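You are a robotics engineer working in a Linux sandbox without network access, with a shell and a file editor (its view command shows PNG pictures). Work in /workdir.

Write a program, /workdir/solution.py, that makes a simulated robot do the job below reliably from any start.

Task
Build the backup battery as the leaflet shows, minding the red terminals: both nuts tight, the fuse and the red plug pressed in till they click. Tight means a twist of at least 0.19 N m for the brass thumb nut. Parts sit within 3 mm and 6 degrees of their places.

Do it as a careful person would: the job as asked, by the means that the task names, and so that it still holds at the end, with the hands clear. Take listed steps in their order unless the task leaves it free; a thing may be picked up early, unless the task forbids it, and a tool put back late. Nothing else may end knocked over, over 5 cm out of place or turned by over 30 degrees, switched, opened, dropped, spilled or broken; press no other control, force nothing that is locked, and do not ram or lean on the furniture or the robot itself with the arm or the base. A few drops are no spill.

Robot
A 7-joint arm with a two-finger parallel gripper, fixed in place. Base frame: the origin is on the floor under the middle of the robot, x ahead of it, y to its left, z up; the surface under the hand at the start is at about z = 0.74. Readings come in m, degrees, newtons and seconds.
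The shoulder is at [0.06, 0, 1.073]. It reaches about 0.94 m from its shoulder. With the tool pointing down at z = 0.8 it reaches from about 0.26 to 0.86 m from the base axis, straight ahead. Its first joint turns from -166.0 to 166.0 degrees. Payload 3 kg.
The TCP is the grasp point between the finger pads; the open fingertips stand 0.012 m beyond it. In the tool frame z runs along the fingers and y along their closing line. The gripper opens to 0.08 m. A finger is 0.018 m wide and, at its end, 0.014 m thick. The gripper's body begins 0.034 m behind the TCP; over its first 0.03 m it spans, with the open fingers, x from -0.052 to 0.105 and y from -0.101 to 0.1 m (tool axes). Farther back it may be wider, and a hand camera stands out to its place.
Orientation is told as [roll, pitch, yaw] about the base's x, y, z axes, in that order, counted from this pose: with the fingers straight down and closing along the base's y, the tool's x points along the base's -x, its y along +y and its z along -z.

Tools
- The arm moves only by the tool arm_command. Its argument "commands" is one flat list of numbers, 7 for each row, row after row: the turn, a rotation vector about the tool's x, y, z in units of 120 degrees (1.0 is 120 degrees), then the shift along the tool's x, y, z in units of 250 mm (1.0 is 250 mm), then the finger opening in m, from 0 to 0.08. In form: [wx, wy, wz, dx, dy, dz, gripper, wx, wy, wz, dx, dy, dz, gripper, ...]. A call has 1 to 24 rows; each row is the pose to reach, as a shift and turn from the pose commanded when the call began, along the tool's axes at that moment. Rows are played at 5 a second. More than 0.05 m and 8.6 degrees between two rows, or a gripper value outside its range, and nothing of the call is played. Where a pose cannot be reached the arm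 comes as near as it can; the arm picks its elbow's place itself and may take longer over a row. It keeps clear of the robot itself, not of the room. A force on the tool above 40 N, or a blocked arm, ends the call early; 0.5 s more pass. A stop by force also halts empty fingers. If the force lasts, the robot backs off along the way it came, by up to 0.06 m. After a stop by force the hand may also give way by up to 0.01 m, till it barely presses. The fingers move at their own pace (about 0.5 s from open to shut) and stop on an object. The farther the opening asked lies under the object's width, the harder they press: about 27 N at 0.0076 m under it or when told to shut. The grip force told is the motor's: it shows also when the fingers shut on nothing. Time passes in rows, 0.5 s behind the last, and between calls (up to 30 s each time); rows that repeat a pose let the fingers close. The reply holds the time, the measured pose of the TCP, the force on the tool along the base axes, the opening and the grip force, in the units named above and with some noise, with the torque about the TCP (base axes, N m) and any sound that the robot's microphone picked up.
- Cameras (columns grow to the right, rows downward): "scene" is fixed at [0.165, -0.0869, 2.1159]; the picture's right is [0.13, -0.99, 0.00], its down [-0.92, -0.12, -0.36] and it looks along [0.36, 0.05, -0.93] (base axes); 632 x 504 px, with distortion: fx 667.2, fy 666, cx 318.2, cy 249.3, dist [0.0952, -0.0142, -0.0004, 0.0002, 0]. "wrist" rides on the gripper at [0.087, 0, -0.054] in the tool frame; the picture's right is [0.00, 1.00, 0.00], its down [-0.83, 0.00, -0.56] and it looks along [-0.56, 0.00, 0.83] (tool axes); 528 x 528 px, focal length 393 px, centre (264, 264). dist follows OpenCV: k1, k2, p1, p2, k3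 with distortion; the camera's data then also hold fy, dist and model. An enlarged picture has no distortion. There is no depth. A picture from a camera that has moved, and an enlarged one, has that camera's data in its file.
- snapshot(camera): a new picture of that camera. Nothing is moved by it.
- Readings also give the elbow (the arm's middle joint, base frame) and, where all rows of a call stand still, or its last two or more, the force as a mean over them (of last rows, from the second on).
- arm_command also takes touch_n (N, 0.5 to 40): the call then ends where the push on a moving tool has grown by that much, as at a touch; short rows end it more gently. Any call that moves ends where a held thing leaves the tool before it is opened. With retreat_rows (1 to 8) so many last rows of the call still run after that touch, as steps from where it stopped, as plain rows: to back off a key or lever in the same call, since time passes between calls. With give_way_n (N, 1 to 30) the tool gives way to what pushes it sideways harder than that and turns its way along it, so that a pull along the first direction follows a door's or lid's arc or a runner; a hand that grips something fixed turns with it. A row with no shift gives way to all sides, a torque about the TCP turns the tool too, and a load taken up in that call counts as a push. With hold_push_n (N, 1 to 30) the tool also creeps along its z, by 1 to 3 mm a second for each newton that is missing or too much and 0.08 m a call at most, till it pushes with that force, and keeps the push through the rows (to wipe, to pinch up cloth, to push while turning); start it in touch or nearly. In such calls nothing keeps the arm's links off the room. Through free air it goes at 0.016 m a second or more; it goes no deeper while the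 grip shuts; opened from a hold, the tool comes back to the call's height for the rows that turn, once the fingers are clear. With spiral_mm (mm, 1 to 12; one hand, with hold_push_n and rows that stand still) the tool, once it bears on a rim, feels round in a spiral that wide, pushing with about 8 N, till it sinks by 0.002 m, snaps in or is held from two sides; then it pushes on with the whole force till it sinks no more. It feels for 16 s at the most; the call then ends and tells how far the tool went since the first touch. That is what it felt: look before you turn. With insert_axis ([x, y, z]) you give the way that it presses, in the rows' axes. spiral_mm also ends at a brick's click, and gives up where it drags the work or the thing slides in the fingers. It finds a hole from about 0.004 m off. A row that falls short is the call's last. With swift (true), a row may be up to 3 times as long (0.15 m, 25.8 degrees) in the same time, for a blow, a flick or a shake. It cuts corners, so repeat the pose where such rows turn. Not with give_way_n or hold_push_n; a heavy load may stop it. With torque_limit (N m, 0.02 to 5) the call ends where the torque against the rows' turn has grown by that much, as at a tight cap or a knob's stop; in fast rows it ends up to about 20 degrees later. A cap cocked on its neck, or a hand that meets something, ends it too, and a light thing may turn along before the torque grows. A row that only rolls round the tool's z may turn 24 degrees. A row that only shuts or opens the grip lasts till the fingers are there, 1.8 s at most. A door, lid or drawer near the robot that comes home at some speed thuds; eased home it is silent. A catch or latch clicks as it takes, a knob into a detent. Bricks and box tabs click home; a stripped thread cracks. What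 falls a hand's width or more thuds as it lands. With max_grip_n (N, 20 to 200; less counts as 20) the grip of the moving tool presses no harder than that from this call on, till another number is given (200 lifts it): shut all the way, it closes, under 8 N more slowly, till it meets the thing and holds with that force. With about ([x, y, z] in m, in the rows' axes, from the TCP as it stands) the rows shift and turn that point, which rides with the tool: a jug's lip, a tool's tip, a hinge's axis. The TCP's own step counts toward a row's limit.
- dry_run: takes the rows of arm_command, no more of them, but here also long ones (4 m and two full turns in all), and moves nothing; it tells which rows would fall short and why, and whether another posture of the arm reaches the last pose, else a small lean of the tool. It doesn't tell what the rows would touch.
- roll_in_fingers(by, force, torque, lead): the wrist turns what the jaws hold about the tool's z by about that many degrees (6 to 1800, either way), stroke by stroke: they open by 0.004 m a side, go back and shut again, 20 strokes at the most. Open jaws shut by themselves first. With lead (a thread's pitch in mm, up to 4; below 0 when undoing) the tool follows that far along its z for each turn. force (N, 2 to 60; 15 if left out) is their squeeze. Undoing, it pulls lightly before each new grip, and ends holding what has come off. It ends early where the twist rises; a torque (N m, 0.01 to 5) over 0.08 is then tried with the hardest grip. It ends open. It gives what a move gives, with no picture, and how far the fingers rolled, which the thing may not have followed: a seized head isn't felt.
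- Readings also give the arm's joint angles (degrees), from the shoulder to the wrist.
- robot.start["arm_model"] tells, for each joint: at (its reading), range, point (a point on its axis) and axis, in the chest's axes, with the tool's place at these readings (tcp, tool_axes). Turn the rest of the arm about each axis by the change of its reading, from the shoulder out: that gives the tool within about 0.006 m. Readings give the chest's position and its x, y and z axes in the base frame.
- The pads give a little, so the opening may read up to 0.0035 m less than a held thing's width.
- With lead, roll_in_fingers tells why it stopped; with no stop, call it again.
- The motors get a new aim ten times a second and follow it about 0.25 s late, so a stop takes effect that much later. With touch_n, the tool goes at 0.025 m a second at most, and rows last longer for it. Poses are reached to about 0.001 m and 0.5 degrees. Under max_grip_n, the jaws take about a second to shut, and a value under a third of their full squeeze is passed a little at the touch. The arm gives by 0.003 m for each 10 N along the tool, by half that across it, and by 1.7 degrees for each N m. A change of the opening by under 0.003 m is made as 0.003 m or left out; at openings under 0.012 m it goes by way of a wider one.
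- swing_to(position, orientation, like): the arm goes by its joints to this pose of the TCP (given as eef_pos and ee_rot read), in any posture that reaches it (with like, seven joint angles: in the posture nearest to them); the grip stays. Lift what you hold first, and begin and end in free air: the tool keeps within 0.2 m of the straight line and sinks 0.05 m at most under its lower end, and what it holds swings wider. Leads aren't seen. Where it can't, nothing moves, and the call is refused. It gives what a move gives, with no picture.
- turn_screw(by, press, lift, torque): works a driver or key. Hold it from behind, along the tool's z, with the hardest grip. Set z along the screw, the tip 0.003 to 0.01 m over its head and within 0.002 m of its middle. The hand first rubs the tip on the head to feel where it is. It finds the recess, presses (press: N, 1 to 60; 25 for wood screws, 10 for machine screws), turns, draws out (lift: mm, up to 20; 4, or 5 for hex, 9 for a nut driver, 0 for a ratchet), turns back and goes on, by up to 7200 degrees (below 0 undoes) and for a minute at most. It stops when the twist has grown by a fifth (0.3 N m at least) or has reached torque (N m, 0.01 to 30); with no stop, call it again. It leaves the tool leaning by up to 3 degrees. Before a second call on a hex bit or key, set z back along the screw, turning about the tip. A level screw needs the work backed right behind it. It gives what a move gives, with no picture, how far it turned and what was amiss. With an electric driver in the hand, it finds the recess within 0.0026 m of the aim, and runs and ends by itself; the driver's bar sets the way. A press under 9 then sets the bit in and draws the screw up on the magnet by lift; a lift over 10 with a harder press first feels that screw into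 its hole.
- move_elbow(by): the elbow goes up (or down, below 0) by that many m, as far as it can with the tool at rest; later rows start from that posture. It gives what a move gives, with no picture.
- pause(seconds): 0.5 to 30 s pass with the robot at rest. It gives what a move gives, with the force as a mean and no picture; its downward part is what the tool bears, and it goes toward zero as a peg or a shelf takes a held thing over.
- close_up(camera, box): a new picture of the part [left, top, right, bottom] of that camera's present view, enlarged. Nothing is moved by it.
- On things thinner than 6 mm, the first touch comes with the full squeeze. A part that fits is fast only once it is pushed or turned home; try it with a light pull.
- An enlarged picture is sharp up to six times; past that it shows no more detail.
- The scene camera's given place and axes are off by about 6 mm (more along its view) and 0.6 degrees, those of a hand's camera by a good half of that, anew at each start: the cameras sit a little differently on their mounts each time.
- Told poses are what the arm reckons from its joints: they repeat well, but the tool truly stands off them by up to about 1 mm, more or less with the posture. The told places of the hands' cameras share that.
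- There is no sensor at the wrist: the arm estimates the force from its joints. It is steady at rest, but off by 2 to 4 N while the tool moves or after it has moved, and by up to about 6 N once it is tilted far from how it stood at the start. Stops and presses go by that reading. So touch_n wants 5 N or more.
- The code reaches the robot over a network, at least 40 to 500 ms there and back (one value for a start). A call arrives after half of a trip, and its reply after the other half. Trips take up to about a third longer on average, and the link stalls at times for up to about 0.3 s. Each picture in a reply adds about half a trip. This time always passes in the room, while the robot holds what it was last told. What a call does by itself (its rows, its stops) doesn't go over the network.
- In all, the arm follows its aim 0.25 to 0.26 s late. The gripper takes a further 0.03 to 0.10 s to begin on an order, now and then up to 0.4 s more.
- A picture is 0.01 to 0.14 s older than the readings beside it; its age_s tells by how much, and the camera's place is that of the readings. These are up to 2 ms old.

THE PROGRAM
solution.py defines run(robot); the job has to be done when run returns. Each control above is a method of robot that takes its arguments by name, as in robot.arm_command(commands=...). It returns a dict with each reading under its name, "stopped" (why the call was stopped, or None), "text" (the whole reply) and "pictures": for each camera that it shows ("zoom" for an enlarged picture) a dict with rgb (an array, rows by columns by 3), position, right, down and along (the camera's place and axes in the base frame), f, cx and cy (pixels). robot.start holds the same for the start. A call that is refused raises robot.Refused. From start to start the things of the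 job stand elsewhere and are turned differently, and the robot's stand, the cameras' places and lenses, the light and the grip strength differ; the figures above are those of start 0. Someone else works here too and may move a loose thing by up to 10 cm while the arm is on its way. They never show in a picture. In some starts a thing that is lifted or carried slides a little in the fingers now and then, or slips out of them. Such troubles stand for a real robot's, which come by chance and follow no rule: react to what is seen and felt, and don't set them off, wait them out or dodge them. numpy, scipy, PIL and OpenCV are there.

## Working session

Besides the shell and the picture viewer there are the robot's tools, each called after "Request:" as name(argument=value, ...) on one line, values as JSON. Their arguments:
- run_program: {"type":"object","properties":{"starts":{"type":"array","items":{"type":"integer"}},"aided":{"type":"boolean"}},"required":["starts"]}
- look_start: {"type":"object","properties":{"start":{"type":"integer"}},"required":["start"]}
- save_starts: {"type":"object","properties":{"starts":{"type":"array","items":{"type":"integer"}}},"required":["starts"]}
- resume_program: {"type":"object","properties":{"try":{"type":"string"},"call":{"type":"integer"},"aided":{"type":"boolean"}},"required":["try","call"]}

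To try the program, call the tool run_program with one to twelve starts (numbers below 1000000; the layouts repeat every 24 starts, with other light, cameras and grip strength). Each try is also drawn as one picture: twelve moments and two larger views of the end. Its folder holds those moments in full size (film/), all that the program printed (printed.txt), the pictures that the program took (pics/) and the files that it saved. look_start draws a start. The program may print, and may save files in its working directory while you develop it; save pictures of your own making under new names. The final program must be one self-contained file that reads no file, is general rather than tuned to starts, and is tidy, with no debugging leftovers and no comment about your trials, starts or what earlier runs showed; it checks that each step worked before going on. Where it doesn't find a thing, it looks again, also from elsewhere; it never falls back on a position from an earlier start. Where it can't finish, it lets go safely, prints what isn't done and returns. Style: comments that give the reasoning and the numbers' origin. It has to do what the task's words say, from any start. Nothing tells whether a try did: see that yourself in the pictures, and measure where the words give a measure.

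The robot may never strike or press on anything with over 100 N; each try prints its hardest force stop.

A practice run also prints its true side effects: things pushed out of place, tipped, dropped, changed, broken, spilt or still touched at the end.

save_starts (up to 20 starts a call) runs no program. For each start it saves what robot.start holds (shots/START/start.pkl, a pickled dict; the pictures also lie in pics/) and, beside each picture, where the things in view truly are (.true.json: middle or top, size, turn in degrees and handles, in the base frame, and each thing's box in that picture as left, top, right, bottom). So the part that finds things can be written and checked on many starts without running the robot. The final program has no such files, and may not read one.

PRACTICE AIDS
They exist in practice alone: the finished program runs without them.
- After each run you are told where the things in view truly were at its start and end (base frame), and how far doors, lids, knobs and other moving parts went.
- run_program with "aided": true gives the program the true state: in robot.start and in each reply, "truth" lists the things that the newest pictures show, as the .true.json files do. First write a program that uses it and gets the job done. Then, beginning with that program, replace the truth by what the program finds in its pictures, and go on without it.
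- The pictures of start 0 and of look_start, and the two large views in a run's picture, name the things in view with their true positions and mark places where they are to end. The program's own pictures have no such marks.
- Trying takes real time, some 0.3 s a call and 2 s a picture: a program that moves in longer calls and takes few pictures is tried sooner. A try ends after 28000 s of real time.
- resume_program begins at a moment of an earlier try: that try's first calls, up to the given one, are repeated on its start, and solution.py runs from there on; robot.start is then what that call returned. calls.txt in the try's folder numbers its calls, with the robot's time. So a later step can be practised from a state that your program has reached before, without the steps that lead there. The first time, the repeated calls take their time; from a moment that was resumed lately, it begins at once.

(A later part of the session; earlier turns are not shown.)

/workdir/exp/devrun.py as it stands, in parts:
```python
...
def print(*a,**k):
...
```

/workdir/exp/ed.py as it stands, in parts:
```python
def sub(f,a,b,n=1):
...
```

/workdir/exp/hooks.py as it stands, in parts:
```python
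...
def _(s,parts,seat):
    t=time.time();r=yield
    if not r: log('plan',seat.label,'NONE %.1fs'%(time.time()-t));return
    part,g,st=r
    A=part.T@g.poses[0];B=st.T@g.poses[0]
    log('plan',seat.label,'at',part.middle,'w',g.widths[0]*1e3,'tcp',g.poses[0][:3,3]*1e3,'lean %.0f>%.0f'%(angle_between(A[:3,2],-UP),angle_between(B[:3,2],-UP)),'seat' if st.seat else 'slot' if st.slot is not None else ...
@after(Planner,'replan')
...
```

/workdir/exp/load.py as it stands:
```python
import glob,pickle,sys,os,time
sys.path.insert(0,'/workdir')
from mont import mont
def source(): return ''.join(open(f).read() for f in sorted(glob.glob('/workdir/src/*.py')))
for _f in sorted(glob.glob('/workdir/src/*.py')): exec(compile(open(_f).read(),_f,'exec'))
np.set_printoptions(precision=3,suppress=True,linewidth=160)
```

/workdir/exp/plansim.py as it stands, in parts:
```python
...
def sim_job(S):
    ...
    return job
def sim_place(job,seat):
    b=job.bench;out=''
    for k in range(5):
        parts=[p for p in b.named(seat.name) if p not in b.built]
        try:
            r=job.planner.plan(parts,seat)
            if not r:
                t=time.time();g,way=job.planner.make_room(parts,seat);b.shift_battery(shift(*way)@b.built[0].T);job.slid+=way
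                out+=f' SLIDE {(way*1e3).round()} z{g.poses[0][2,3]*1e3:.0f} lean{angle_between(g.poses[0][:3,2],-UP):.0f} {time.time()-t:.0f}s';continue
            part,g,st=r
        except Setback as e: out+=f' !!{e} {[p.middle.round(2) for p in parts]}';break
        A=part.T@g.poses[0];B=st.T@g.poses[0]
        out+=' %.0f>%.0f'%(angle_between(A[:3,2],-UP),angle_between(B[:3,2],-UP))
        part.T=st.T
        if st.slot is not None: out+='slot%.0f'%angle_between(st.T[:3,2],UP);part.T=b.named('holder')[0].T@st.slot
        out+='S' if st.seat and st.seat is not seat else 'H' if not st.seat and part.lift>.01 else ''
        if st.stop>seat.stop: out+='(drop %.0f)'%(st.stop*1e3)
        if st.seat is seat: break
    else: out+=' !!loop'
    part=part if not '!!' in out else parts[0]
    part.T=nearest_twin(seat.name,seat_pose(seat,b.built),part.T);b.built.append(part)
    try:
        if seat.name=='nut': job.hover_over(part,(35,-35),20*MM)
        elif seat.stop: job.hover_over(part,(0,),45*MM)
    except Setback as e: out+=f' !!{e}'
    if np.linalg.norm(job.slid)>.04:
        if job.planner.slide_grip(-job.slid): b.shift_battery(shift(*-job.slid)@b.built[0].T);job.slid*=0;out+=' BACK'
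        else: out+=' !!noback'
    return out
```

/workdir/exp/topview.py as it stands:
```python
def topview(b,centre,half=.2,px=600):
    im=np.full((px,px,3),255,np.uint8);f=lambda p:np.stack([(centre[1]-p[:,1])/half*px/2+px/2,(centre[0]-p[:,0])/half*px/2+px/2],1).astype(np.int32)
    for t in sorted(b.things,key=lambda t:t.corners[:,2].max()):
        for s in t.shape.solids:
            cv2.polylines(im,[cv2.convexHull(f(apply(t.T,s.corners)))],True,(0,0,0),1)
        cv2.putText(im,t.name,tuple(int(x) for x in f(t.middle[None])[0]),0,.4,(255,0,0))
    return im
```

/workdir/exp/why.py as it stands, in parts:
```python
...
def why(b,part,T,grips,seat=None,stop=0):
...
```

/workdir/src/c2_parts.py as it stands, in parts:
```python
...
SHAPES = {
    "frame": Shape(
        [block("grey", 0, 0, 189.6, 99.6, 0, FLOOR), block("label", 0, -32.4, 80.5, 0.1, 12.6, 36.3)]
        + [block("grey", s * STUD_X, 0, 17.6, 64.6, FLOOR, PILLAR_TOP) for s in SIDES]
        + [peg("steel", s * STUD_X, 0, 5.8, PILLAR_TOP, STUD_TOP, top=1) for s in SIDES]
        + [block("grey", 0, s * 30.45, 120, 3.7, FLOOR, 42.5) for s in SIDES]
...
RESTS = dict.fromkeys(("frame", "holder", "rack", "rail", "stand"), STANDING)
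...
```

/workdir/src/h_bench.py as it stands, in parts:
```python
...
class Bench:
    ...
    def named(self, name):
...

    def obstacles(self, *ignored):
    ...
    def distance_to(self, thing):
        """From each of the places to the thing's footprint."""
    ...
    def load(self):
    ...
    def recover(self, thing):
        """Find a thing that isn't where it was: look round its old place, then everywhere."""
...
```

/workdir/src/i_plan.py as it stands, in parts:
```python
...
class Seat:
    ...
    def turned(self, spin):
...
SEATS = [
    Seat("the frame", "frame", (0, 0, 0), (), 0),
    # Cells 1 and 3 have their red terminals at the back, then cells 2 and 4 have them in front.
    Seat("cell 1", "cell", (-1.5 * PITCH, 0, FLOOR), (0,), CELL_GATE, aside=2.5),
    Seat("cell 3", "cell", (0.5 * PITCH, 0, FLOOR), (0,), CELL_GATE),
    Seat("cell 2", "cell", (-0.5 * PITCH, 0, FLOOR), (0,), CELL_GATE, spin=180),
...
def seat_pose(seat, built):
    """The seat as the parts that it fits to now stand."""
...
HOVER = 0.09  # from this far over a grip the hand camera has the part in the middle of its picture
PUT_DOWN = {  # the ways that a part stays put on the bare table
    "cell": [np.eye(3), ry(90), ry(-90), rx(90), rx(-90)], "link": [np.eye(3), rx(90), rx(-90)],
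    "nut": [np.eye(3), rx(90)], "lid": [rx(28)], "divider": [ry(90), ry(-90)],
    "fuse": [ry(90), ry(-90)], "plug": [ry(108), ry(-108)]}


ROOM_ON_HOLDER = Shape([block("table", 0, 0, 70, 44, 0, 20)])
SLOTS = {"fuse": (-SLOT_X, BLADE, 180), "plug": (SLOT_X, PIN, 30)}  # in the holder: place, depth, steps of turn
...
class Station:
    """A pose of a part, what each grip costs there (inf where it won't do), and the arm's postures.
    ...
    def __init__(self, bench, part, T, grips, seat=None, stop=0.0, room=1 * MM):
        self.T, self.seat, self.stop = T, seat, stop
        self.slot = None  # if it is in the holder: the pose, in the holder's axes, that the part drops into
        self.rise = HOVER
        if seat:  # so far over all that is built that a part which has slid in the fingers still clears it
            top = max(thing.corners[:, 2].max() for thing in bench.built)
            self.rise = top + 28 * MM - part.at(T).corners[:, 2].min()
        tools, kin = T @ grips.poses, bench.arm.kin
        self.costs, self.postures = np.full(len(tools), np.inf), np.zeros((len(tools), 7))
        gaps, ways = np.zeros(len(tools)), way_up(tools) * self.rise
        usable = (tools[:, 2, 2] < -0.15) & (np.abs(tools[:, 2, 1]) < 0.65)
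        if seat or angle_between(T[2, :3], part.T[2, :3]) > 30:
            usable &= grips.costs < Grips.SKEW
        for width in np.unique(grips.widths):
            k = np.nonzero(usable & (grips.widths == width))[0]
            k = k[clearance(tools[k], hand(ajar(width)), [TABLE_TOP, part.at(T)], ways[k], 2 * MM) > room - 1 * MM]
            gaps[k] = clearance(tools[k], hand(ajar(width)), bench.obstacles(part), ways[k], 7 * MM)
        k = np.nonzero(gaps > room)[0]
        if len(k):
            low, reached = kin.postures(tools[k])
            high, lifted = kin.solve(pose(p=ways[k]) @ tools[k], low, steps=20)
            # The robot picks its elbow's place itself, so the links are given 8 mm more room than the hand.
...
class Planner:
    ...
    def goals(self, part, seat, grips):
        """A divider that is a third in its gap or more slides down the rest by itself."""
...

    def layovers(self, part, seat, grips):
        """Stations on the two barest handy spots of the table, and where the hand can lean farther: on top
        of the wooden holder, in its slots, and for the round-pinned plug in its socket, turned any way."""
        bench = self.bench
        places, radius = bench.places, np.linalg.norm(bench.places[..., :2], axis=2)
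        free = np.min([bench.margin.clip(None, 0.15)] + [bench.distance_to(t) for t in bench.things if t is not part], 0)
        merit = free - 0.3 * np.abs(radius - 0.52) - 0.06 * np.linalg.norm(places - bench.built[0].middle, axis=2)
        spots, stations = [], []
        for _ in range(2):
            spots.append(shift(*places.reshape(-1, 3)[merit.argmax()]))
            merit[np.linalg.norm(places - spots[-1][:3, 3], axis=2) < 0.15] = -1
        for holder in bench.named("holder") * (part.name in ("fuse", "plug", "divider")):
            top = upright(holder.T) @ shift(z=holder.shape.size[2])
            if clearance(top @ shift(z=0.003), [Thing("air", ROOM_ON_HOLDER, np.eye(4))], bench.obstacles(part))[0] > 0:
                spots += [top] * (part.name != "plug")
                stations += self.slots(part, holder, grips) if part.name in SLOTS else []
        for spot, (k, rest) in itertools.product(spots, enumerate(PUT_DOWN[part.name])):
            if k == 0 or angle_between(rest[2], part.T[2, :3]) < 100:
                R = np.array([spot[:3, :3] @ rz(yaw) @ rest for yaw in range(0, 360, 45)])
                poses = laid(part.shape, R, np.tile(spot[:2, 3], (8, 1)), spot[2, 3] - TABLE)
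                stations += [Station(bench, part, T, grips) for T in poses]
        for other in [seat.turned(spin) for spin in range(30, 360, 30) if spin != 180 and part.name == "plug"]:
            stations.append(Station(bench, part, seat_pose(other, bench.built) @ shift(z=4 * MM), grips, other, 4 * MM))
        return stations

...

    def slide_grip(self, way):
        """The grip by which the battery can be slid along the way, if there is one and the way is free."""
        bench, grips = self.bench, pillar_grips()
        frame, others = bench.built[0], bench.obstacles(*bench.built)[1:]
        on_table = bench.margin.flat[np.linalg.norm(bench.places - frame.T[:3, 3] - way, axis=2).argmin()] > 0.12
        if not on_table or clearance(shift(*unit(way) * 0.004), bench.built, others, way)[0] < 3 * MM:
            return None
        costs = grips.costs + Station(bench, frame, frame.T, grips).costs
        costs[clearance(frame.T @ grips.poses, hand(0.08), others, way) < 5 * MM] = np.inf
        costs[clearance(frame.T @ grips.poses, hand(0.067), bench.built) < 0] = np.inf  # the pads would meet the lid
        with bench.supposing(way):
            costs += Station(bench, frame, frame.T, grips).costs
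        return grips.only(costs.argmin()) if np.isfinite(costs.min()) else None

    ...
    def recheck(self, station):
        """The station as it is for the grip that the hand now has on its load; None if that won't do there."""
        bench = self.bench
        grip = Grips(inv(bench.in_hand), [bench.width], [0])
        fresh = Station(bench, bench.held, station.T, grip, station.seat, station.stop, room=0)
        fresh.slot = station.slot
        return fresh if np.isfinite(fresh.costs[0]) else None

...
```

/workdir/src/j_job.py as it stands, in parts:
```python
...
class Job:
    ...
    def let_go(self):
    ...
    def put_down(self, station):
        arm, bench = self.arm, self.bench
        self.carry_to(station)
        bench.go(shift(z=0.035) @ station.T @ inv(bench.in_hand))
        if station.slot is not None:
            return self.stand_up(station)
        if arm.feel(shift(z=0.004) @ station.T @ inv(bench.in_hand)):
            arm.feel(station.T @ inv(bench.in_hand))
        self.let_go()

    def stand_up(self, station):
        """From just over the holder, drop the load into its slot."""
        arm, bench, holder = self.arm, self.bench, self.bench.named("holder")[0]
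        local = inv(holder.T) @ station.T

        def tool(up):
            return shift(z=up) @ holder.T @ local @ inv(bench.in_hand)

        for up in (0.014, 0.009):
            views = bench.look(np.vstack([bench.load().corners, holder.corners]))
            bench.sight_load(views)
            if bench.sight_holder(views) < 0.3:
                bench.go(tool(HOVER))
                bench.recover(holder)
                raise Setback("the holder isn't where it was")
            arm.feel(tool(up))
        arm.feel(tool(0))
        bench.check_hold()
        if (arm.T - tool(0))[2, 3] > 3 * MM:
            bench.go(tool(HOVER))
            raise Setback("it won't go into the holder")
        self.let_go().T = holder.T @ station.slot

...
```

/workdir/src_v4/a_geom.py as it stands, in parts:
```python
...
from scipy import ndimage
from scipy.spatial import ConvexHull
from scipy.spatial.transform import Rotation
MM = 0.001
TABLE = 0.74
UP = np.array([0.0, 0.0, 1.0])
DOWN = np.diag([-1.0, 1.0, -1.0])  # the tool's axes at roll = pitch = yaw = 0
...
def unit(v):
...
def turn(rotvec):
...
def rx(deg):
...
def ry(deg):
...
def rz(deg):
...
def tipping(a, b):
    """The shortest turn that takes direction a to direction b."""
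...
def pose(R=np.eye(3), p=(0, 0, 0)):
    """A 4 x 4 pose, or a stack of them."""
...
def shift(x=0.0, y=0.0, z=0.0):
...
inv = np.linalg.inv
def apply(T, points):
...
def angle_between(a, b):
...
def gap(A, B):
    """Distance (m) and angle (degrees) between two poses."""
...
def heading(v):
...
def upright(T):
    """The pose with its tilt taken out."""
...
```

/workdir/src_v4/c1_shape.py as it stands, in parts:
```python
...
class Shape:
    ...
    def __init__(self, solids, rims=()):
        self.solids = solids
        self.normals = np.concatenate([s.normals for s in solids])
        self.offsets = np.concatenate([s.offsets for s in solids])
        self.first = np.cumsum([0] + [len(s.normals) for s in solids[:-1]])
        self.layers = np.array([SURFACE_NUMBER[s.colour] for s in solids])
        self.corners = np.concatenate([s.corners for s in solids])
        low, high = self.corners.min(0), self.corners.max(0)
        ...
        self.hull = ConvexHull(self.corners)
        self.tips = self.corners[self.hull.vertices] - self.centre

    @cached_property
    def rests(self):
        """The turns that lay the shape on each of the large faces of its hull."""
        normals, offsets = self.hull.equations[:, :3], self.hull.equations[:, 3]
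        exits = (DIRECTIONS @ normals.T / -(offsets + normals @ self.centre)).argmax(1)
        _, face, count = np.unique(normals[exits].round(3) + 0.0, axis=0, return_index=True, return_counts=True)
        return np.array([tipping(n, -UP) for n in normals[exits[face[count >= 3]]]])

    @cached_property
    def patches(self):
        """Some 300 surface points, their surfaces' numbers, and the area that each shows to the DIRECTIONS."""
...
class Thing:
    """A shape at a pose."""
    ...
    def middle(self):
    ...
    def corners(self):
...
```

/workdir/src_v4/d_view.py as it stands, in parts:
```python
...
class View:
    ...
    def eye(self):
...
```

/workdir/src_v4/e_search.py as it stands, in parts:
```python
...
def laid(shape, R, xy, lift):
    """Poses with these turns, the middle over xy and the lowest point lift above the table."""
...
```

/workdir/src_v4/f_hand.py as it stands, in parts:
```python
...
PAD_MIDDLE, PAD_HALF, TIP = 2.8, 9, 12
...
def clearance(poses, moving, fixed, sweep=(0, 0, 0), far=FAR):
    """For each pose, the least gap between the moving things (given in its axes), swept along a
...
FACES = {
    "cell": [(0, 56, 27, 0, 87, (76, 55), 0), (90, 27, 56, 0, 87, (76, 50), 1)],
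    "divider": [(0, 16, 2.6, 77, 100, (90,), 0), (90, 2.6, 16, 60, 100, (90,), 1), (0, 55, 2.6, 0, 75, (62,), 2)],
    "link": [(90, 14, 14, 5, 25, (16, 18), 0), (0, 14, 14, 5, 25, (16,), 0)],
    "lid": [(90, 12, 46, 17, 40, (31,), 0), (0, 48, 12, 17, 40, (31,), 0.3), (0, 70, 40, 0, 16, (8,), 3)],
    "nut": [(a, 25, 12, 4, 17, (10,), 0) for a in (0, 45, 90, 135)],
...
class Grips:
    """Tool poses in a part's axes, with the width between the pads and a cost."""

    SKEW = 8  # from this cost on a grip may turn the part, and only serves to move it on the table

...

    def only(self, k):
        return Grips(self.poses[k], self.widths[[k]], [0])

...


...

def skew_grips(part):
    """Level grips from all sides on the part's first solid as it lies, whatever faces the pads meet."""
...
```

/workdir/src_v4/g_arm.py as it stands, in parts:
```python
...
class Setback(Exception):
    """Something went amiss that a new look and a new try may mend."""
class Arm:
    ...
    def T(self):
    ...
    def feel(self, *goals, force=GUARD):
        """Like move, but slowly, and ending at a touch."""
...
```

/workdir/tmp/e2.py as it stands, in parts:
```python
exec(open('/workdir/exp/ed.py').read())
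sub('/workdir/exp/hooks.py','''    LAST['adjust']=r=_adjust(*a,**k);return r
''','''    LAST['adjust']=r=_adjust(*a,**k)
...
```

View /workdir/tmp/m.png

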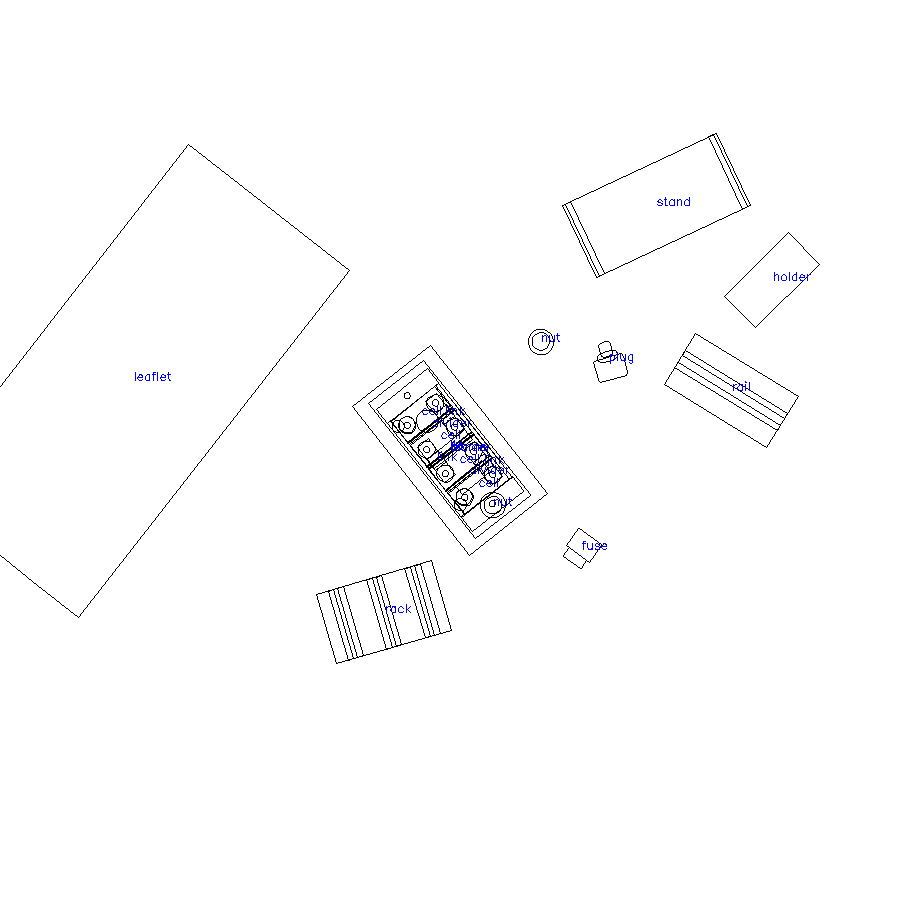

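```bash
cd /workdir; grep -h " nut  " runs/031_*/log.txt runs/030_*/log.txt | cut -c1-100; python3 - <<'E'
import pickle,glob
for S in range(25,36):
    d=pickle.load(open(f'/workdir/tmp/sv_{S}.pkl','rb'))
    print(S,[(u['name'].split()[-1],round(u['tilt'])) for u in d['truth'] if abs(u['tilt'])>1])
E
```

```text
[  45   57.0]     nut     [0.7  0.13 0.75] yaw    32 tilt    0 lift -0.0
[  45   57.0]     nut     [0.74 0.54 0.75] yaw   103 tilt    4 lift -1.0
[  45   63.2]     nut     [0.6  0.24 0.75] yaw   105 tilt    0 lift -0.0
[  45   63.2]     nut     [0.67 0.52 0.75] yaw  -163 tilt    0 lift -0.0
[  45   55.0]     nut     [0.66 0.12 0.75] yaw  -137 tilt   71 lift -1.0
[  45   55.0]     nut     [0.36 0.35 0.75] yaw   -19 tilt    3 lift -1.0
[  45   59.4]     nut     [ 0.52 -0.01  0.75] yaw   149 tilt    0 lift -0.0
[  45   59.4]     nut     [ 0.43 -0.16  0.75] yaw    88 tilt    2 lift -1.0
[  45   58.6]     nut     [0.63 0.47 0.75] yaw   125 tilt  177 lift  2.6
[  45   58.6]     nut     [0.88 0.26 0.75] yaw  -175 tilt    7 lift -1.0
[  45   67.6]     nut     [0.58 0.25 0.75] yaw   -78 tilt    0 lift -0.0
[  45   67.6]     nut     [0.81 0.19 0.75] yaw    14 tilt    0 lift -0.0
[  45   53.7]     nut     [0.59 0.02 0.75] yaw  -108 tilt    0 lift -0.0
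[  45   53.7]     nut     [ 0.56 -0.12  0.75] yaw  -158 tilt    0 lift -0.0
[  45   61.8]     nut     [0.79 0.23 0.75] yaw   -28 tilt    0 lift -0.0
[  45   61.8]     nut     [ 0.6  -0.07  0.75] yaw    20 tilt    0 lift -0.0
[  45   65.9]     nut     [ 0.53 -0.03  0.75] yaw   -27 tilt    0 lift -0.0
[  45   65.9]     nut     [ 0.47 -0.28  0.75] yaw    64 tilt    8 lift -1.0
[  45   51.6]     nut     [0.7  0.13 0.75] yaw   175 tilt    0 lift -0.0
[  45   51.6]     nut     [0.73 0.54 0.75] yaw  -140 tilt    0 lift -0.0
25 [('lid', 4), ('fuse', 90), ('plug', 108)]
26 [('lid', 28), ('fuse', 90), ('plug', 108)]
27 [('fuse', 90), ('plug', 108)]
28 [('lid', 28), ('fuse', 90), ('plug', 108)]
29 [('lid', 28), ('fuse', 90), ('plug', 108)]
30 [('link', 14), ('lid', 28), ('fuse', 90), ('plug', 108)]
31 [('link', 99), ('lid', 27), ('fuse', 90), ('plug', 108)]
32 [('link', 10), ('lid', 26), ('fuse', 90), ('plug', 108)]
33 [('lid', 12), ('fuse', 90), ('plug', 108)]
34 [('lid', 9), ('fuse', 90), ('plug', 108)]
35 [('lid', 30), ('fuse', 90), ('plug', 108)]
```

```bash
cd /workdir
cat > tmp/r1.py <<'E'
exec(open('/workdir/exp/plansim.py').read())
for n in FACES:
    print(n,[(round(angle_between(R[2],UP)),R[2].round(2).tolist()) for R in RESTS[n]])
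E
python3 tmp/r1.py
```

```text
cell [(0, [0.0, 0.0, 1.0]), (90, [1.0, 0.0, 0.0]), (129, [0.78, 0.0, -0.63]), (90, [0.0, 1.0, 0.0]), (0, [0.0, 0.0, 1.0]), (90, [-0.0, -1.0, 0.0]), (129, [-0.78, 0.0, -0.63]), (90, [-1.0, 0.0, 0.0])]
divider [(0, [0.0, 0.0, 1.0]), (90, [1.0, 0.0, 0.0]), (90, [0.0, 1.0, 0.0]), (90, [-1.0, 0.0, 0.0])]
link [(0, [0.0, 0.0, 1.0]), (127, [0.8, 0.0, -0.6]), (90, [0.0, 1.0, 0.0]), (0, [0.0, 0.0, 1.0]), (180, [-0.0, 0.0, -1.0]), (90, [-0.0, -1.0, 0.0]), (135, [-0.71, 0.0, -0.71]), (127, [-0.8, 0.0, -0.6])]
lid [(0, [0.0, 0.0, 1.0]), (37, [0.6, 0.0, 0.8]), (162, [0.3, 0.0, -0.95]), (90, [0.0, 1.0, 0.0]), (115, [0.0, 0.91, -0.42]), (28, [0.0, 0.47, 0.88]), (0, [0.0, 0.0, 1.0]), (180, [-0.0, 0.0, -1.0]), (115, [-0.0, -0.91, -0.42]), (70, [-0.0, -0.94, 0.35]), (90, [-0.0, -1.0, 0.0]), (164, [-0.27, 0.0, -0.96]), (163, [-0.29, 0.06, -0.95]), (163, [-0.29, -0.06, -0.95]), (37, [-0.6, 0.0, 0.8])]
nut [(0, [0.0, 0.0, 1.0]), (180, [0.0, 0.0, -1.0]), (90, [0.0, 1.0, 0.0])]
fuse [(0, [0.0, 0.0, 1.0]), (90, [1.0, 0.0, 0.0]), (71, [0.95, 0.0, 0.32]), (90, [0.0, 1.0, 0.0]), (69, [0.0, 0.94, 0.35]), (180, [-0.0, 0.0, -1.0]), (69, [-0.0, -0.94, 0.35]), (90, [-0.0, -1.0, 0.0]), (71, [-0.95, 0.0, 0.32]), (90, [-1.0, 0.0, 0.0])]
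plug [(0, [0.0, 0.0, 1.0]), (103, [0.97, 0.13, -0.22]), (103, [0.97, -0.13, -0.22]), (108, [0.95, 0.0, -0.31]), (93, [0.92, 0.38, -0.05]), (90, [0.89, 0.46, 0.0]), (90, [0.89, -0.46, -0.0]), (69, [0.74, 0.57, 0.35]), (69, [0.74, -0.57, 0.35]), (90, [0.0, 1.0, 0.0]), (61, [0.0, 0.87, 0.49]), (0, [0.0, 0.0, 1.0]), (180, [-0.0, 0.0, -1.0]), (61, [-0.0, -0.87, 0.49]), (90, [-0.0, -1.0, 0.0]), (135, [-0.71, 0.0, -0.71]), (69, [-0.74, 0.57, 0.35]), (69, [-0.74, -0.57, 0.35]), (90, [-0.89, 0.46, 0.0]), (90, [-0.89, -0.46, 0.0]), (93, [-0.92, 0.38, -0.05]), (108, [-0.95, 0.0, -0.31])]
```

```bash
cd /workdir; cat > tmp/e3.py <<'E'
exec(open('/workdir/exp/ed.py').read())
import re
# ---- shapes: mass centre
sub('c1','''        self.tips = self.corners[self.hull.vertices] - self.centre
''','''        self.tips = self.corners[self.hull.vertices] - self.centre

    @cached_property
    def mass_centre(self):
        return np.average([s.corners.mean(0) for s in self.solids], 0, [ConvexHull(s.corners).volume for s in self.solids])

    def toppling(self, rest, axis):
        """By how many degrees it can be tipped from the rest about the level axis till it would fall over."""
        R = turn(np.radians(np.arange(3, 90))[:, None] * axis) @ rest
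        heights = -(R[:, 2] @ (self.corners - self.mass_centre).T).min(1)
        return 3 + np.append(np.diff(heights) < 0, True).argmax()
''')
# ---- generic grips
s=open('/workdir/src/f_hand.py').read()
s=s[:s.index('def skew_grips')]+'''def makeshift_grips(part):
    """Level grips from all sides and all along the part as it lies, wherever two spots of it face each other."""
    shape, poses, widths, costs = part.shape, [], [], []
    edges = np.linspace(shape.ends[:, 0], shape.ends[:, 1], int(shape.radius / MM) // 2).reshape(-1, 3)
    points, centre = apply(part.T, np.vstack([edges, shape.patches[0]])), apply(part.T, shape.mass_centre)
    square = heading(part.T[:3, np.abs(part.T[2, :3]).argmin()])
    for yaw in square + np.arange(0, 180, 15):
        along, across, height = ((points - centre) @ rz(yaw)).T
        for place in np.arange(-0.084, 0.09, 0.012):
            window = np.abs(along - place) < (PAD_HALF + 1) * MM
            if not along.min() + 4 * MM < place < along.max() - 4 * MM or not window.any():
                continue
            top = height[window].max()
            window &= height > top - 20 * MM
            low, high = across[window].min(), across[window].max()
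            near, far = (np.c_[along, height][window & (np.abs(across - side) < 1 * MM)] for side in (low, high))
            askew = KDTree(near).query(far)[0].min() / (high - low + 2 * MM)
            if high - low > 0.072 or askew > 0.35:  # about the pads' friction
                continue
            for flip, lean in itertools.product((0, 180), range(-45, 61, 15)):
                R = rz(yaw + flip) @ ry(lean) @ DOWN
                pad = centre + rz(yaw) @ (place, (low + high) / 2, top - 10 * MM)
                pad[2] = max(pad[2], TABLE + part.lift + (PAD_HALF * np.abs(R[2]).sum() + 1.2) * MM)
                poses.append(inv(part.T) @ pose(R, pad - R[:, 2] * PAD_MIDDLE * MM))
                widths.append(np.ceil((high - low) / (2 * MM)) * 2 * MM)
                costs.append(Grips.MAKESHIFT + 10 * askew + abs(place) / 0.015)
    return Grips(poses, widths, costs)
'''
s=s.replace('''    SKEW = 8  # from this cost on a grip may turn the part, and only serves to move it on the table''','''    MAKESHIFT = 8  # from this cost on a grip may turn the part, and only serves to move it about the table''')
s=s.replace('''(0, 14, 14, 5, 25, (16,), 0)],''','''(0, 14, 14, 5, 25, (16,), 0), (90, 44.6, 14, 0, 3.9, (4,), 4)],''')
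open('/workdir/src/f_hand.py','w').write(s)
sub('a','import ConvexHull','import ConvexHull, KDTree')
sub('i','''PUT_DOWN = {  # the ways that a part stays put on the bare table
    "cell": [np.eye(3), ry(90), ry(-90), rx(90), rx(-90)], "link": [np.eye(3), rx(90), rx(-90)],
    "nut": [np.eye(3), rx(90)], "lid": [rx(28)], "divider": [ry(90), ry(-90)],
    "fuse": [ry(90), ry(-90)], "plug": [ry(108), ry(-108)]}

''','''PUT_DOWN = {  # the ways that a part stays put on the bare table
    "cell": [np.eye(3), ry(90), ry(-90), rx(90), rx(-90)], "link": [np.eye(3), rx(90), rx(-90), rx(180)],
    "nut": [np.eye(3), rx(90), rx(-90), rx(180)], "lid": [rx(28), rx(90), rx(-90), rx(115), rx(-115)],
    "divider": [ry(90), ry(-90)], "fuse": [ry(90), ry(-90), rx(90), rx(-90)], "plug": [ry(108), ry(-108), rx(90), rx(-90)]}
''')
sub('i','''        self.slot = None  # if it is in the holder: the pose, in the holder's axes, that the part drops into
''','''        self.rest, self.in_holder = self, False  # rest is the station that the part drops into when it is let go
''')
sub('i','''        if seat or angle_between(T[2, :3], part.T[2, :3]) > 30:
            usable &= grips.costs < Grips.SKEW
''','''        if seat:
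            usable &= grips.costs < Grips.MAKESHIFT
''')
s=open('/workdir/src/i_plan.py').read()
a,b=s.index('    def layovers'),s.index('    def slide_grip')
s=s[:a]+'''    def layovers(self, part, seat, grips, thorough=False):
        """Stations on the two barest handy spots of the table, and where the hand can lean farther: on top
        of the wooden holder, in its slots, and for the round-pinned plug in its socket, turned any way."""
        bench = self.bench
        places, radius = bench.places, np.linalg.norm(bench.places[..., :2], axis=2)
        free = np.min([bench.margin.clip(None, 0.15)] + [bench.distance_to(t) for t in bench.things if t is not part], 0)
        merit = free - 0.3 * np.abs(radius - 0.52) - 0.06 * np.linalg.norm(places - bench.built[0].middle, axis=2)
        spots, stations = [], []
        for _ in range(2):
            spots.append(shift(*places.reshape(-1, 3)[merit.argmax()]))
            merit[np.linalg.norm(places - spots[-1][:3, 3], axis=2) < 0.15] = -1
        for holder in bench.named("holder") * (part.name in ("fuse", "plug", "divider")):
            top = upright(holder.T) @ shift(z=holder.shape.size[2])
            if clearance(top @ shift(z=0.003), [Thing("air", ROOM_ON_HOLDER, np.eye(4))], bench.obstacles(part))[0] > 0:
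                spots += [top] * (part.name != "plug")
                stations += self.in_holder(part, holder, grips) if part.name in SLOTS else []
        for spot, (k, rest) in itertools.product(spots, enumerate(PUT_DOWN[part.name])):
            if thorough and spot is spots[0]:
                stations += self.on_spot(part, spot, rest, grips, [(1, 0, 0), (-1, 0, 0), (0, 1, 0), (0, -1, 0)])
            elif k == 0 or angle_between(rest[2], part.T[2, :3]) < 60:
                stations += self.on_spot(part, spot, rest, grips)
        for other in [seat.turned(spin) for spin in range(30, 360, 30) if spin != 180 and part.name == "plug"]:
            stations.append(Station(bench, part, seat_pose(other, bench.built) @ shift(z=4 * MM), grips, other, 4 * MM))
        return stations

    def on_spot(self, part, spot, rest, grips, axes=()):
        """The part on its rest, turned every way, and tipped about the axes by less than would topple it."""
        tips = [np.radians(0.7 * part.shape.toppling(rest, axis)) * np.array(axis) for axis in axes]
        stations = []
        for yaw in range(0, 360, 45):
            R = spot[:3, :3] @ rz(yaw) @ turn([(0, 0, 0)] + [tip for tip in tips if np.linalg.norm(tip) > 0.15]) @ rest
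            poses = laid(part.shape, R, np.tile(spot[:2, 3], (len(R), 1)), spot[2, 3] - TABLE)
            stations += self.settling(part, poses, grips)
        return stations

    def in_holder(self, part, holder, grips):
        """The slots have 2 mm of play or more: a part that is in by 6 mm may lean by 16 degrees, and rights itself."""
        (x, depth, step), stations = SLOTS[part.name], []
        for yaw in range(0, 360, step):
            mouth = holder.T @ pose(rz(yaw), (x * MM, 0, holder.shape.size[2]))
            poses = [mouth @ shift(z=-3 * MM) @ pose(ry(tilt)) @ shift(z=-3 * MM) for tilt in (0, 8, -8, 16, -16)]
            stations += self.settling(part, [mouth @ shift(z=-depth * MM)] + poses, grips)[1:]
        for station in stations:
            station.in_holder = True
        return stations

    def settling(self, part, poses, grips):
        """Stations from all of which the part settles into the first."""
        stations = [Station(self.bench, part, T, grips) for T in poses]
        for station in stations:
            station.rest = stations[0]
            station.costs += min(gap(station.T, poses[0])[1] / 8, 3)
        return stations

    def onward(self, stations, grips):
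        """For each station and grip, the cost of the cheapest chain of grips from there to the seat."""
        left = np.array([0 if station.seat in SEATS else self.DEAD_END for station in stations])
        costs = np.array([station.costs for station in stations])
        leaving = np.array([station.rest.costs for station in stations])
        for _ in range(4):
            arriving = (costs + left[:, None]).min(0) + np.where(grips.costs < Grips.MAKESHIFT, grips.costs, np.inf)
            left = np.minimum(left, (leaving + arriving).min(1) + self.REGRIP)
        return costs + left[:, None]

    def plan(self, parts, seat):
        """Which of the parts to take, with which grip, and the station to take it to. Plain ways are
        tried first, then ways by the table, then all means on one part after the other. Empty if there is no way."""
        usual, best = self.grips[seat.name], (self.DEAD_END,)
        for effort, part in itertools.product(range(3), parts):
            if best[0] < (0, 2 * self.REGRIP, self.DEAD_END)[effort]:
                break
            grips = usual + makeshift_grips(part) if effort == 2 else usual
            start = Station(self.bench, part, part.T, grips).costs + grips.costs
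            if np.isinf(start.min()):
                continue
            needed = np.isfinite(start) | (grips.costs < Grips.MAKESHIFT) & (effort > 0)
            grips, start = grips.only(needed), start[needed]
            stations = self.goals(part, seat, grips) + (self.layovers(part, seat, grips, effort == 2) if effort else [])
            totals = start + self.onward(stations, grips)
            s, g = np.unravel_index(totals.argmin(), totals.shape)
            if totals[s, g] < best[0]:
                best = totals[s, g], part, grips.only([g]), stations[s]
        return best[1:]

'''+s[b:]
s=s.replace('grips.only(costs.argmin())','grips.only([costs.argmin()])').replace("fresh.slot = station.slot","fresh.rest, fresh.in_holder = station.rest, station.in_holder")
open('/workdir/src/i_plan.py','w').write(s)
sub('f','''    def only(self, k):
        return Grips(self.poses[k], self.widths[[k]], [0])''','''    def only(self, which):
        return Grips(self.poses[which], self.widths[which], self.costs[which])''')
sub('j','if station.slot is not None:','if station.in_holder:')
sub('j','''        local = inv(holder.T) @ station.T
''','''        local, sunk = inv(holder.T) @ station.T, inv(holder.T) @ station.rest.T
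''')
sub('j','holder.T @ station.slot','holder.T @ sunk')
sub('j','''            arm.feel(station.T @ inv(bench.in_hand))
        self.let_go()
''','''            arm.feel(station.T @ inv(bench.in_hand))
        part = self.let_go()
        if gap(station.T, station.rest.T)[1] > 1:
            bench.recover(part)
''')
sub('/workdir/exp/plansim.py','''        if st.slot is not None: out+='slot%.0f'%angle_between(st.T[:3,2],UP);part.T=b.named('holder')[0].T@st.slot
''','''        if st.rest is not st: out+=('slot' if st.in_holder else 'tip')+'%.0f'%gap(st.T,st.rest.T)[1];part.T=st.rest.T
        if g.costs[0]>=8: out+='M'
        if not st.seat: out+='[%.0f]'%angle_between(part.T[:3,2],UP)
''')
sub('/workdir/exp/hooks.py',"'slot' if st.slot is not None else f'table {st.T[:3,3]}','%.1fs'","'slot' if st.in_holder else f'table {st.T[:3,3]} tilt {angle_between(st.T[:3,2],UP):.0f}>{angle_between(st.rest.T[:3,2],UP):.0f}','cost %.1f'%g.costs[0],'%.1fs'")
E
python3 tmp/e3.py
cat > exp/dropsim.py <<'E'
exec(open('/workdir/exp/why.py').read())
def stable(shape,rng,kicks=2):
    P=shape.corners-shape.mass_centre;h=lambda n:-(P@n.T).min(0)
    best=None
    for _ in range(kicks):
        n=unit(rng.normal(size=3))
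        for size in np.geomspace(.06,.001,150):
            c=unit(n+rng.normal(size=(30,3))*size);c[0]=n;n=c[h(c).argmin()]
        if best is None or h(n[None])[0]<h(best[None])[0]: best=n
    return best
def staged(S,k):
    job=sim_job(S);b=job.bench
    for seat in SEATS[1:k]:
        part=min([p for p in b.named(seat.name) if p not in b.built],key=lambda p:np.linalg.norm(p.middle[:2]))
        part.T=seat_pose(seat,b.built);b.built.append(part)
    return job
def lay(part,up,yaw,xy):
    R=rz(yaw)@tipping(up,UP);part.T=laid(part.shape,R[None],np.array([xy[:2]]),0)[0];canon(part)
def canon(part):
    if part.name=='nut' and abs(part.T[2,2])<.8:
        x=unit(np.cross(UP,part.T[:3,2]));part.T=pose(np.array([x,np.cross(part.T[:3,2],x),part.T[:3,2]]).T,part.T[:3,3])
E
cat > tmp/o1.py <<'E'
exec(open('/workdir/exp/dropsim.py').read())
rng=np.random.default_rng(0)
for k in map(int,sys.argv[2:]):
    seat=SEATS[k];sh=SHAPES[seat.name]
    ups=[stable(sh,rng) for _ in range(100)];kinds=[]
    for u in ups:
        if seat.name=='nut': u=np.array([0,np.hypot(*u[:2]),u[2]])
        for kd in kinds:
            if angle_between(kd[0],u)<8: kd[1]+=1;break
        else: kinds.append([u,1])
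    for u,n in sorted(kinds,key=lambda k:-k[1]):
        if u[0]<-.2 and seat.name!='lid': continue
        job=staged(sys.argv[1],k);b=job.bench
        ps=[p for p in b.named(seat.name) if p not in b.built]
        for p in ps[1:]: b.things.remove(p)
        free=np.min([b.margin.clip(None,.15)]+[b.distance_to(t) for t in b.things if t is not ps[0]],0)-.3*np.abs(np.linalg.norm(b.places[...,:2],axis=2)-.55)
        lay(ps[0],u,rng.uniform(0,360),b.places.reshape(-1,3)[free.argmax()]);t=time.time()
        job.planner.make_room=lambda *a:(_ for _ in()).throw(Setback('none'))
        print(seat.name,n,'%',u.round(2),round(angle_between(u,UP)),sim_place(job,seat),'%.0fs'%(time.time()-t),flush=True)
E
export OMP_NUM_THREADS=1; (python3 tmp/o1.py 31 3 6 9 12 > tmp/p1.txt 2>&1 &  python3 tmp/o1.py 31 11 14 15 > tmp/p2.txt 2>&1; wait); cat tmp/p1.txt tmp/p2.txt
```

```text
cell 42 % [ 1.  0. -0.] 90  36>54[0] 6>6 5s
cell 4 % [ 0. -1. -0.] 90  42>48[0] 6>6 4s
cell 3 % [0. 1. 0.] 90  48>42[0] 6>6 4s
divider 53 % [ 1.  0. -0.] 90  15>15M[90]H 48>42(drop 48) 14s
link 52 % [ 0. -1. -0.] 90  0>0[90] 54>36[0] 12>12 13s
link 30 % [0. 1. 0.] 90  54>36[0] 12>12 7s
link 11 % [-0. -0.  1.] 0  12>12 0s
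link 4 % [ 0.8 -0.  -0.6] 127  25>59tip43[0] 12>12 29s
nut 47 % [ 0.  0. -1.] 180  18>50tip22[90] 30>60 26s
nut 32 % [0. 0. 1.] 0  0>0 1s
nut 21 % [0. 1. 0.] 90  30>60 0s
lid 59 % [0.   0.47 0.88] 28  16>12 0s
lid 10 % [-0.27 -0.   -0.96] 164  45>47M[90] 54>36 25s
lid 9 % [ 0.3   0.   -0.95] 162  30>60M[90] 54>36 25s
lid 7 % [ 0. -1.  0.] 90  54>36 0s
lid 6 % [-0.   -0.91 -0.42] 115  0>25M[90] 54>36 15s
lid 4 % [-0. -0. -1.] 180  45>52M[90] 54>36 28s
lid 2 % [-0.    0.91 -0.42] 115  15>44tip33M[28] 16>12 36s
lid 2 % [ 0.   -0.94  0.35] 70  40>30 0s
lid 1 % [-0.  1. -0.] 90  54>36 0s
fuse 50 % [ 1. -0. -0.] 90  30>60 0s
fuse 2 % [-0.  0. -1.] 180  18>50tip22[90] 36>54 15s
fuse 1 % [ 0.  1. -0.] 90  36>54 0s
plug 56 % [ 0.95 -0.   -0.31] 108  30>78 0s
```

```bash
cd /workdir; cat > exp/dropsim_main.py <<'E'
exec(open('/workdir/exp/dropsim.py').read())
def case(seed):
    rng=np.random.default_rng(seed);S=str(24+seed%12);k=int(rng.integers(1,16));seat=SEATS[k]
    job=staged(S,k);b=job.bench
    ps=[p for p in b.named(seat.name) if p not in b.built];p=ps[rng.integers(len(ps))]
    for o in ps:
        if o is not p and rng.random()<.5: b.things.remove(o)
    o=p.middle;others=b.obstacles(p)[1:]
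    while True:
        xy=o+rng.uniform(0,.8)*(b.built[0].middle-o)+rng.normal(size=3)*.06;u=stable(p.shape,rng);yaw=rng.uniform(0,360);d=rz(rng.uniform(0,360))[:,0]
        for step in range(25):
            lay(p,u,yaw,xy+d*step*.002)
            if clearance(np.eye(4),[p],others)[0]>0: return S,job,p,seat
if __name__=='__main__':
  for seed in eval(sys.argv[1]):
    S,job,p,seat=case(seed);b=job.bench;t=time.time()
    head=f'{seed} {S} {seat.name} r{np.linalg.norm(p.middle[:2]):.2f} tilt{angle_between(p.T[:3,2],UP):.0f}'
    r=job.planner.plan([p],seat)
    if r: print(head,'ok%s'%('M' if r[1].costs[0]>=8 else ''),'%.0fs'%(time.time()-t),flush=True);continue
    print(head,'FAIL',why(b,p,p.T,job.planner.grips[seat.name]+makeshift_grips(p)),flush=True)
    cv2.imwrite(f'/workdir/tmp/drop_{seed}.png',topview(b,p.middle,.2,400))
E
export OMP_NUM_THREADS=1; (timeout 560 python3 exp/dropsim_main.py "range(0,60)" > tmp/p1.txt 2>&1 & timeout 560 python3 exp/dropsim_main.py "range(60,120)" > tmp/p2.txt 2>&1; wait); cat tmp/p1.txt tmp/p2.txt | grep -c ok;  cat tmp/p1.txt tmp/p2.txt | grep -v " ok "
```

```text
112
0 24 nut r0.61 tilt0 FAIL n 2736 down 1320, table -958, frame -336, rack -15, lid -6, fuse -5
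1 25 link r0.72 tilt90 okM 23s
4 28 lid r0.85 tilt115 okM 13s
5 29 lid r0.80 tilt164 okM 13s
6 30 divider r0.62 tilt90 okM 14s
8 32 lid r0.95 tilt115 okM 9s
9 33 divider r0.75 tilt90 okM 12s
12 24 link r0.72 tilt90 okM 20s
15 27 fuse r0.61 tilt90 okM 10s
16 28 link r0.94 tilt127 FAIL n 2496 down 442, table -160, stand -14, left 268 reached 0 lifted 0 armroom 0 final 0
18 30 fuse r0.69 tilt90 okM 12s
21 33 divider r0.70 tilt90 okM 8s
24 24 divider r0.57 tilt90 okM 11s
35 35 cell r0.51 tilt90 okM 16s
36 24 divider r0.54 tilt90 okM 8s
40 28 link r0.82 tilt127 okM 26s
41 29 link r0.70 tilt90 okM 21s
44 32 lid r0.94 tilt164 okM 10s
45 33 fuse r0.65 tilt90 okM 11s
51 27 divider r0.57 tilt90 okM 10s
52 28 plug r0.66 tilt108 okM 18s
54 30 divider r0.76 tilt90 okM 9s
56 32 divider r0.83 tilt90 okM 7s
60 24 cell r0.76 tilt90 okM 20s
61 25 divider r0.75 tilt90 FAIL n 1586 down 1033, table -447, frame -426, rack -83, left 77 reached 63 lifted 63 armroom 39 final 39
62 26 divider r0.74 tilt90 okM 6s
63 27 divider r0.78 tilt90 okM 7s
65 29 cell r0.79 tilt90 okM 21s
69 33 cell r0.75 tilt90 okM 21s
70 34 link r0.82 tilt90 FAIL n 2688 down 1070, table -579, frame -407, cell -7, cell -12, cell -1, lid -59, left 5 reached 3 lifted 3 armroom 0 final 0
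76 28 link r0.83 tilt90 FAIL n 2688 down 1070, table -579, frame -156, lid -39, stand -168, nut -128
78 30 lid r0.54 tilt162 okM 20s
82 34 lid r0.84 tilt162 okM 11s
85 25 lid r0.70 tilt115 okM 13s
87 27 link r0.82 tilt90 okM 17s
88 28 link r0.74 tilt90 okM 20s
92 32 divider r0.65 tilt90 okM 8s
93 33 plug r0.76 tilt108 okM 17s
95 35 divider r0.77 tilt90 okM 7s
97 25 cell r0.80 tilt90 okM 20s
98 26 divider r0.59 tilt90 okM 7s
99 27 plug r0.59 tilt108 okM 16s
100 28 nut r0.81 tilt0 FAIL n 2736 down 1320, table -958, leaflet -1, frame -347, cell -1, lid -5, left 8 reached 0 lifted 0 armroom 0 final 0
101 29 divider r0.69 tilt90 okM 7s
102 30 divider r0.68 tilt90 okM 9s
104 32 lid r0.98 tilt28 okM 8s
105 33 divider r0.76 tilt90 okM 10s
108 24 cell r0.55 tilt90 okM 20s
109 25 link r0.66 tilt90 FAIL n 2688 down 1070, table -579, frame -148, cell -1, cell -14, cell -3, cell -4, lid -306, rail -10, left 5 reached 5 lifted 5 armroom 0 final 0
113 29 divider r0.83 tilt90 okM 8s
115 31 link r0.57 tilt127 okM 20s
118 34 divider r0.71 tilt90 okM 6s
```

```bash
cd /workdir
python3 -c "
import cv2,numpy as np
ims=[cv2.imread(f'tmp/drop_{n}.png') for n in (0,16,61,70,76,100,109)];ims.append(ims[0]*0)
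cv2.imwrite('tmp/m.png',np.vstack([np.hstack(ims[:4]),np.hstack(ims[4:])]))"
```

```text
(no output)
```

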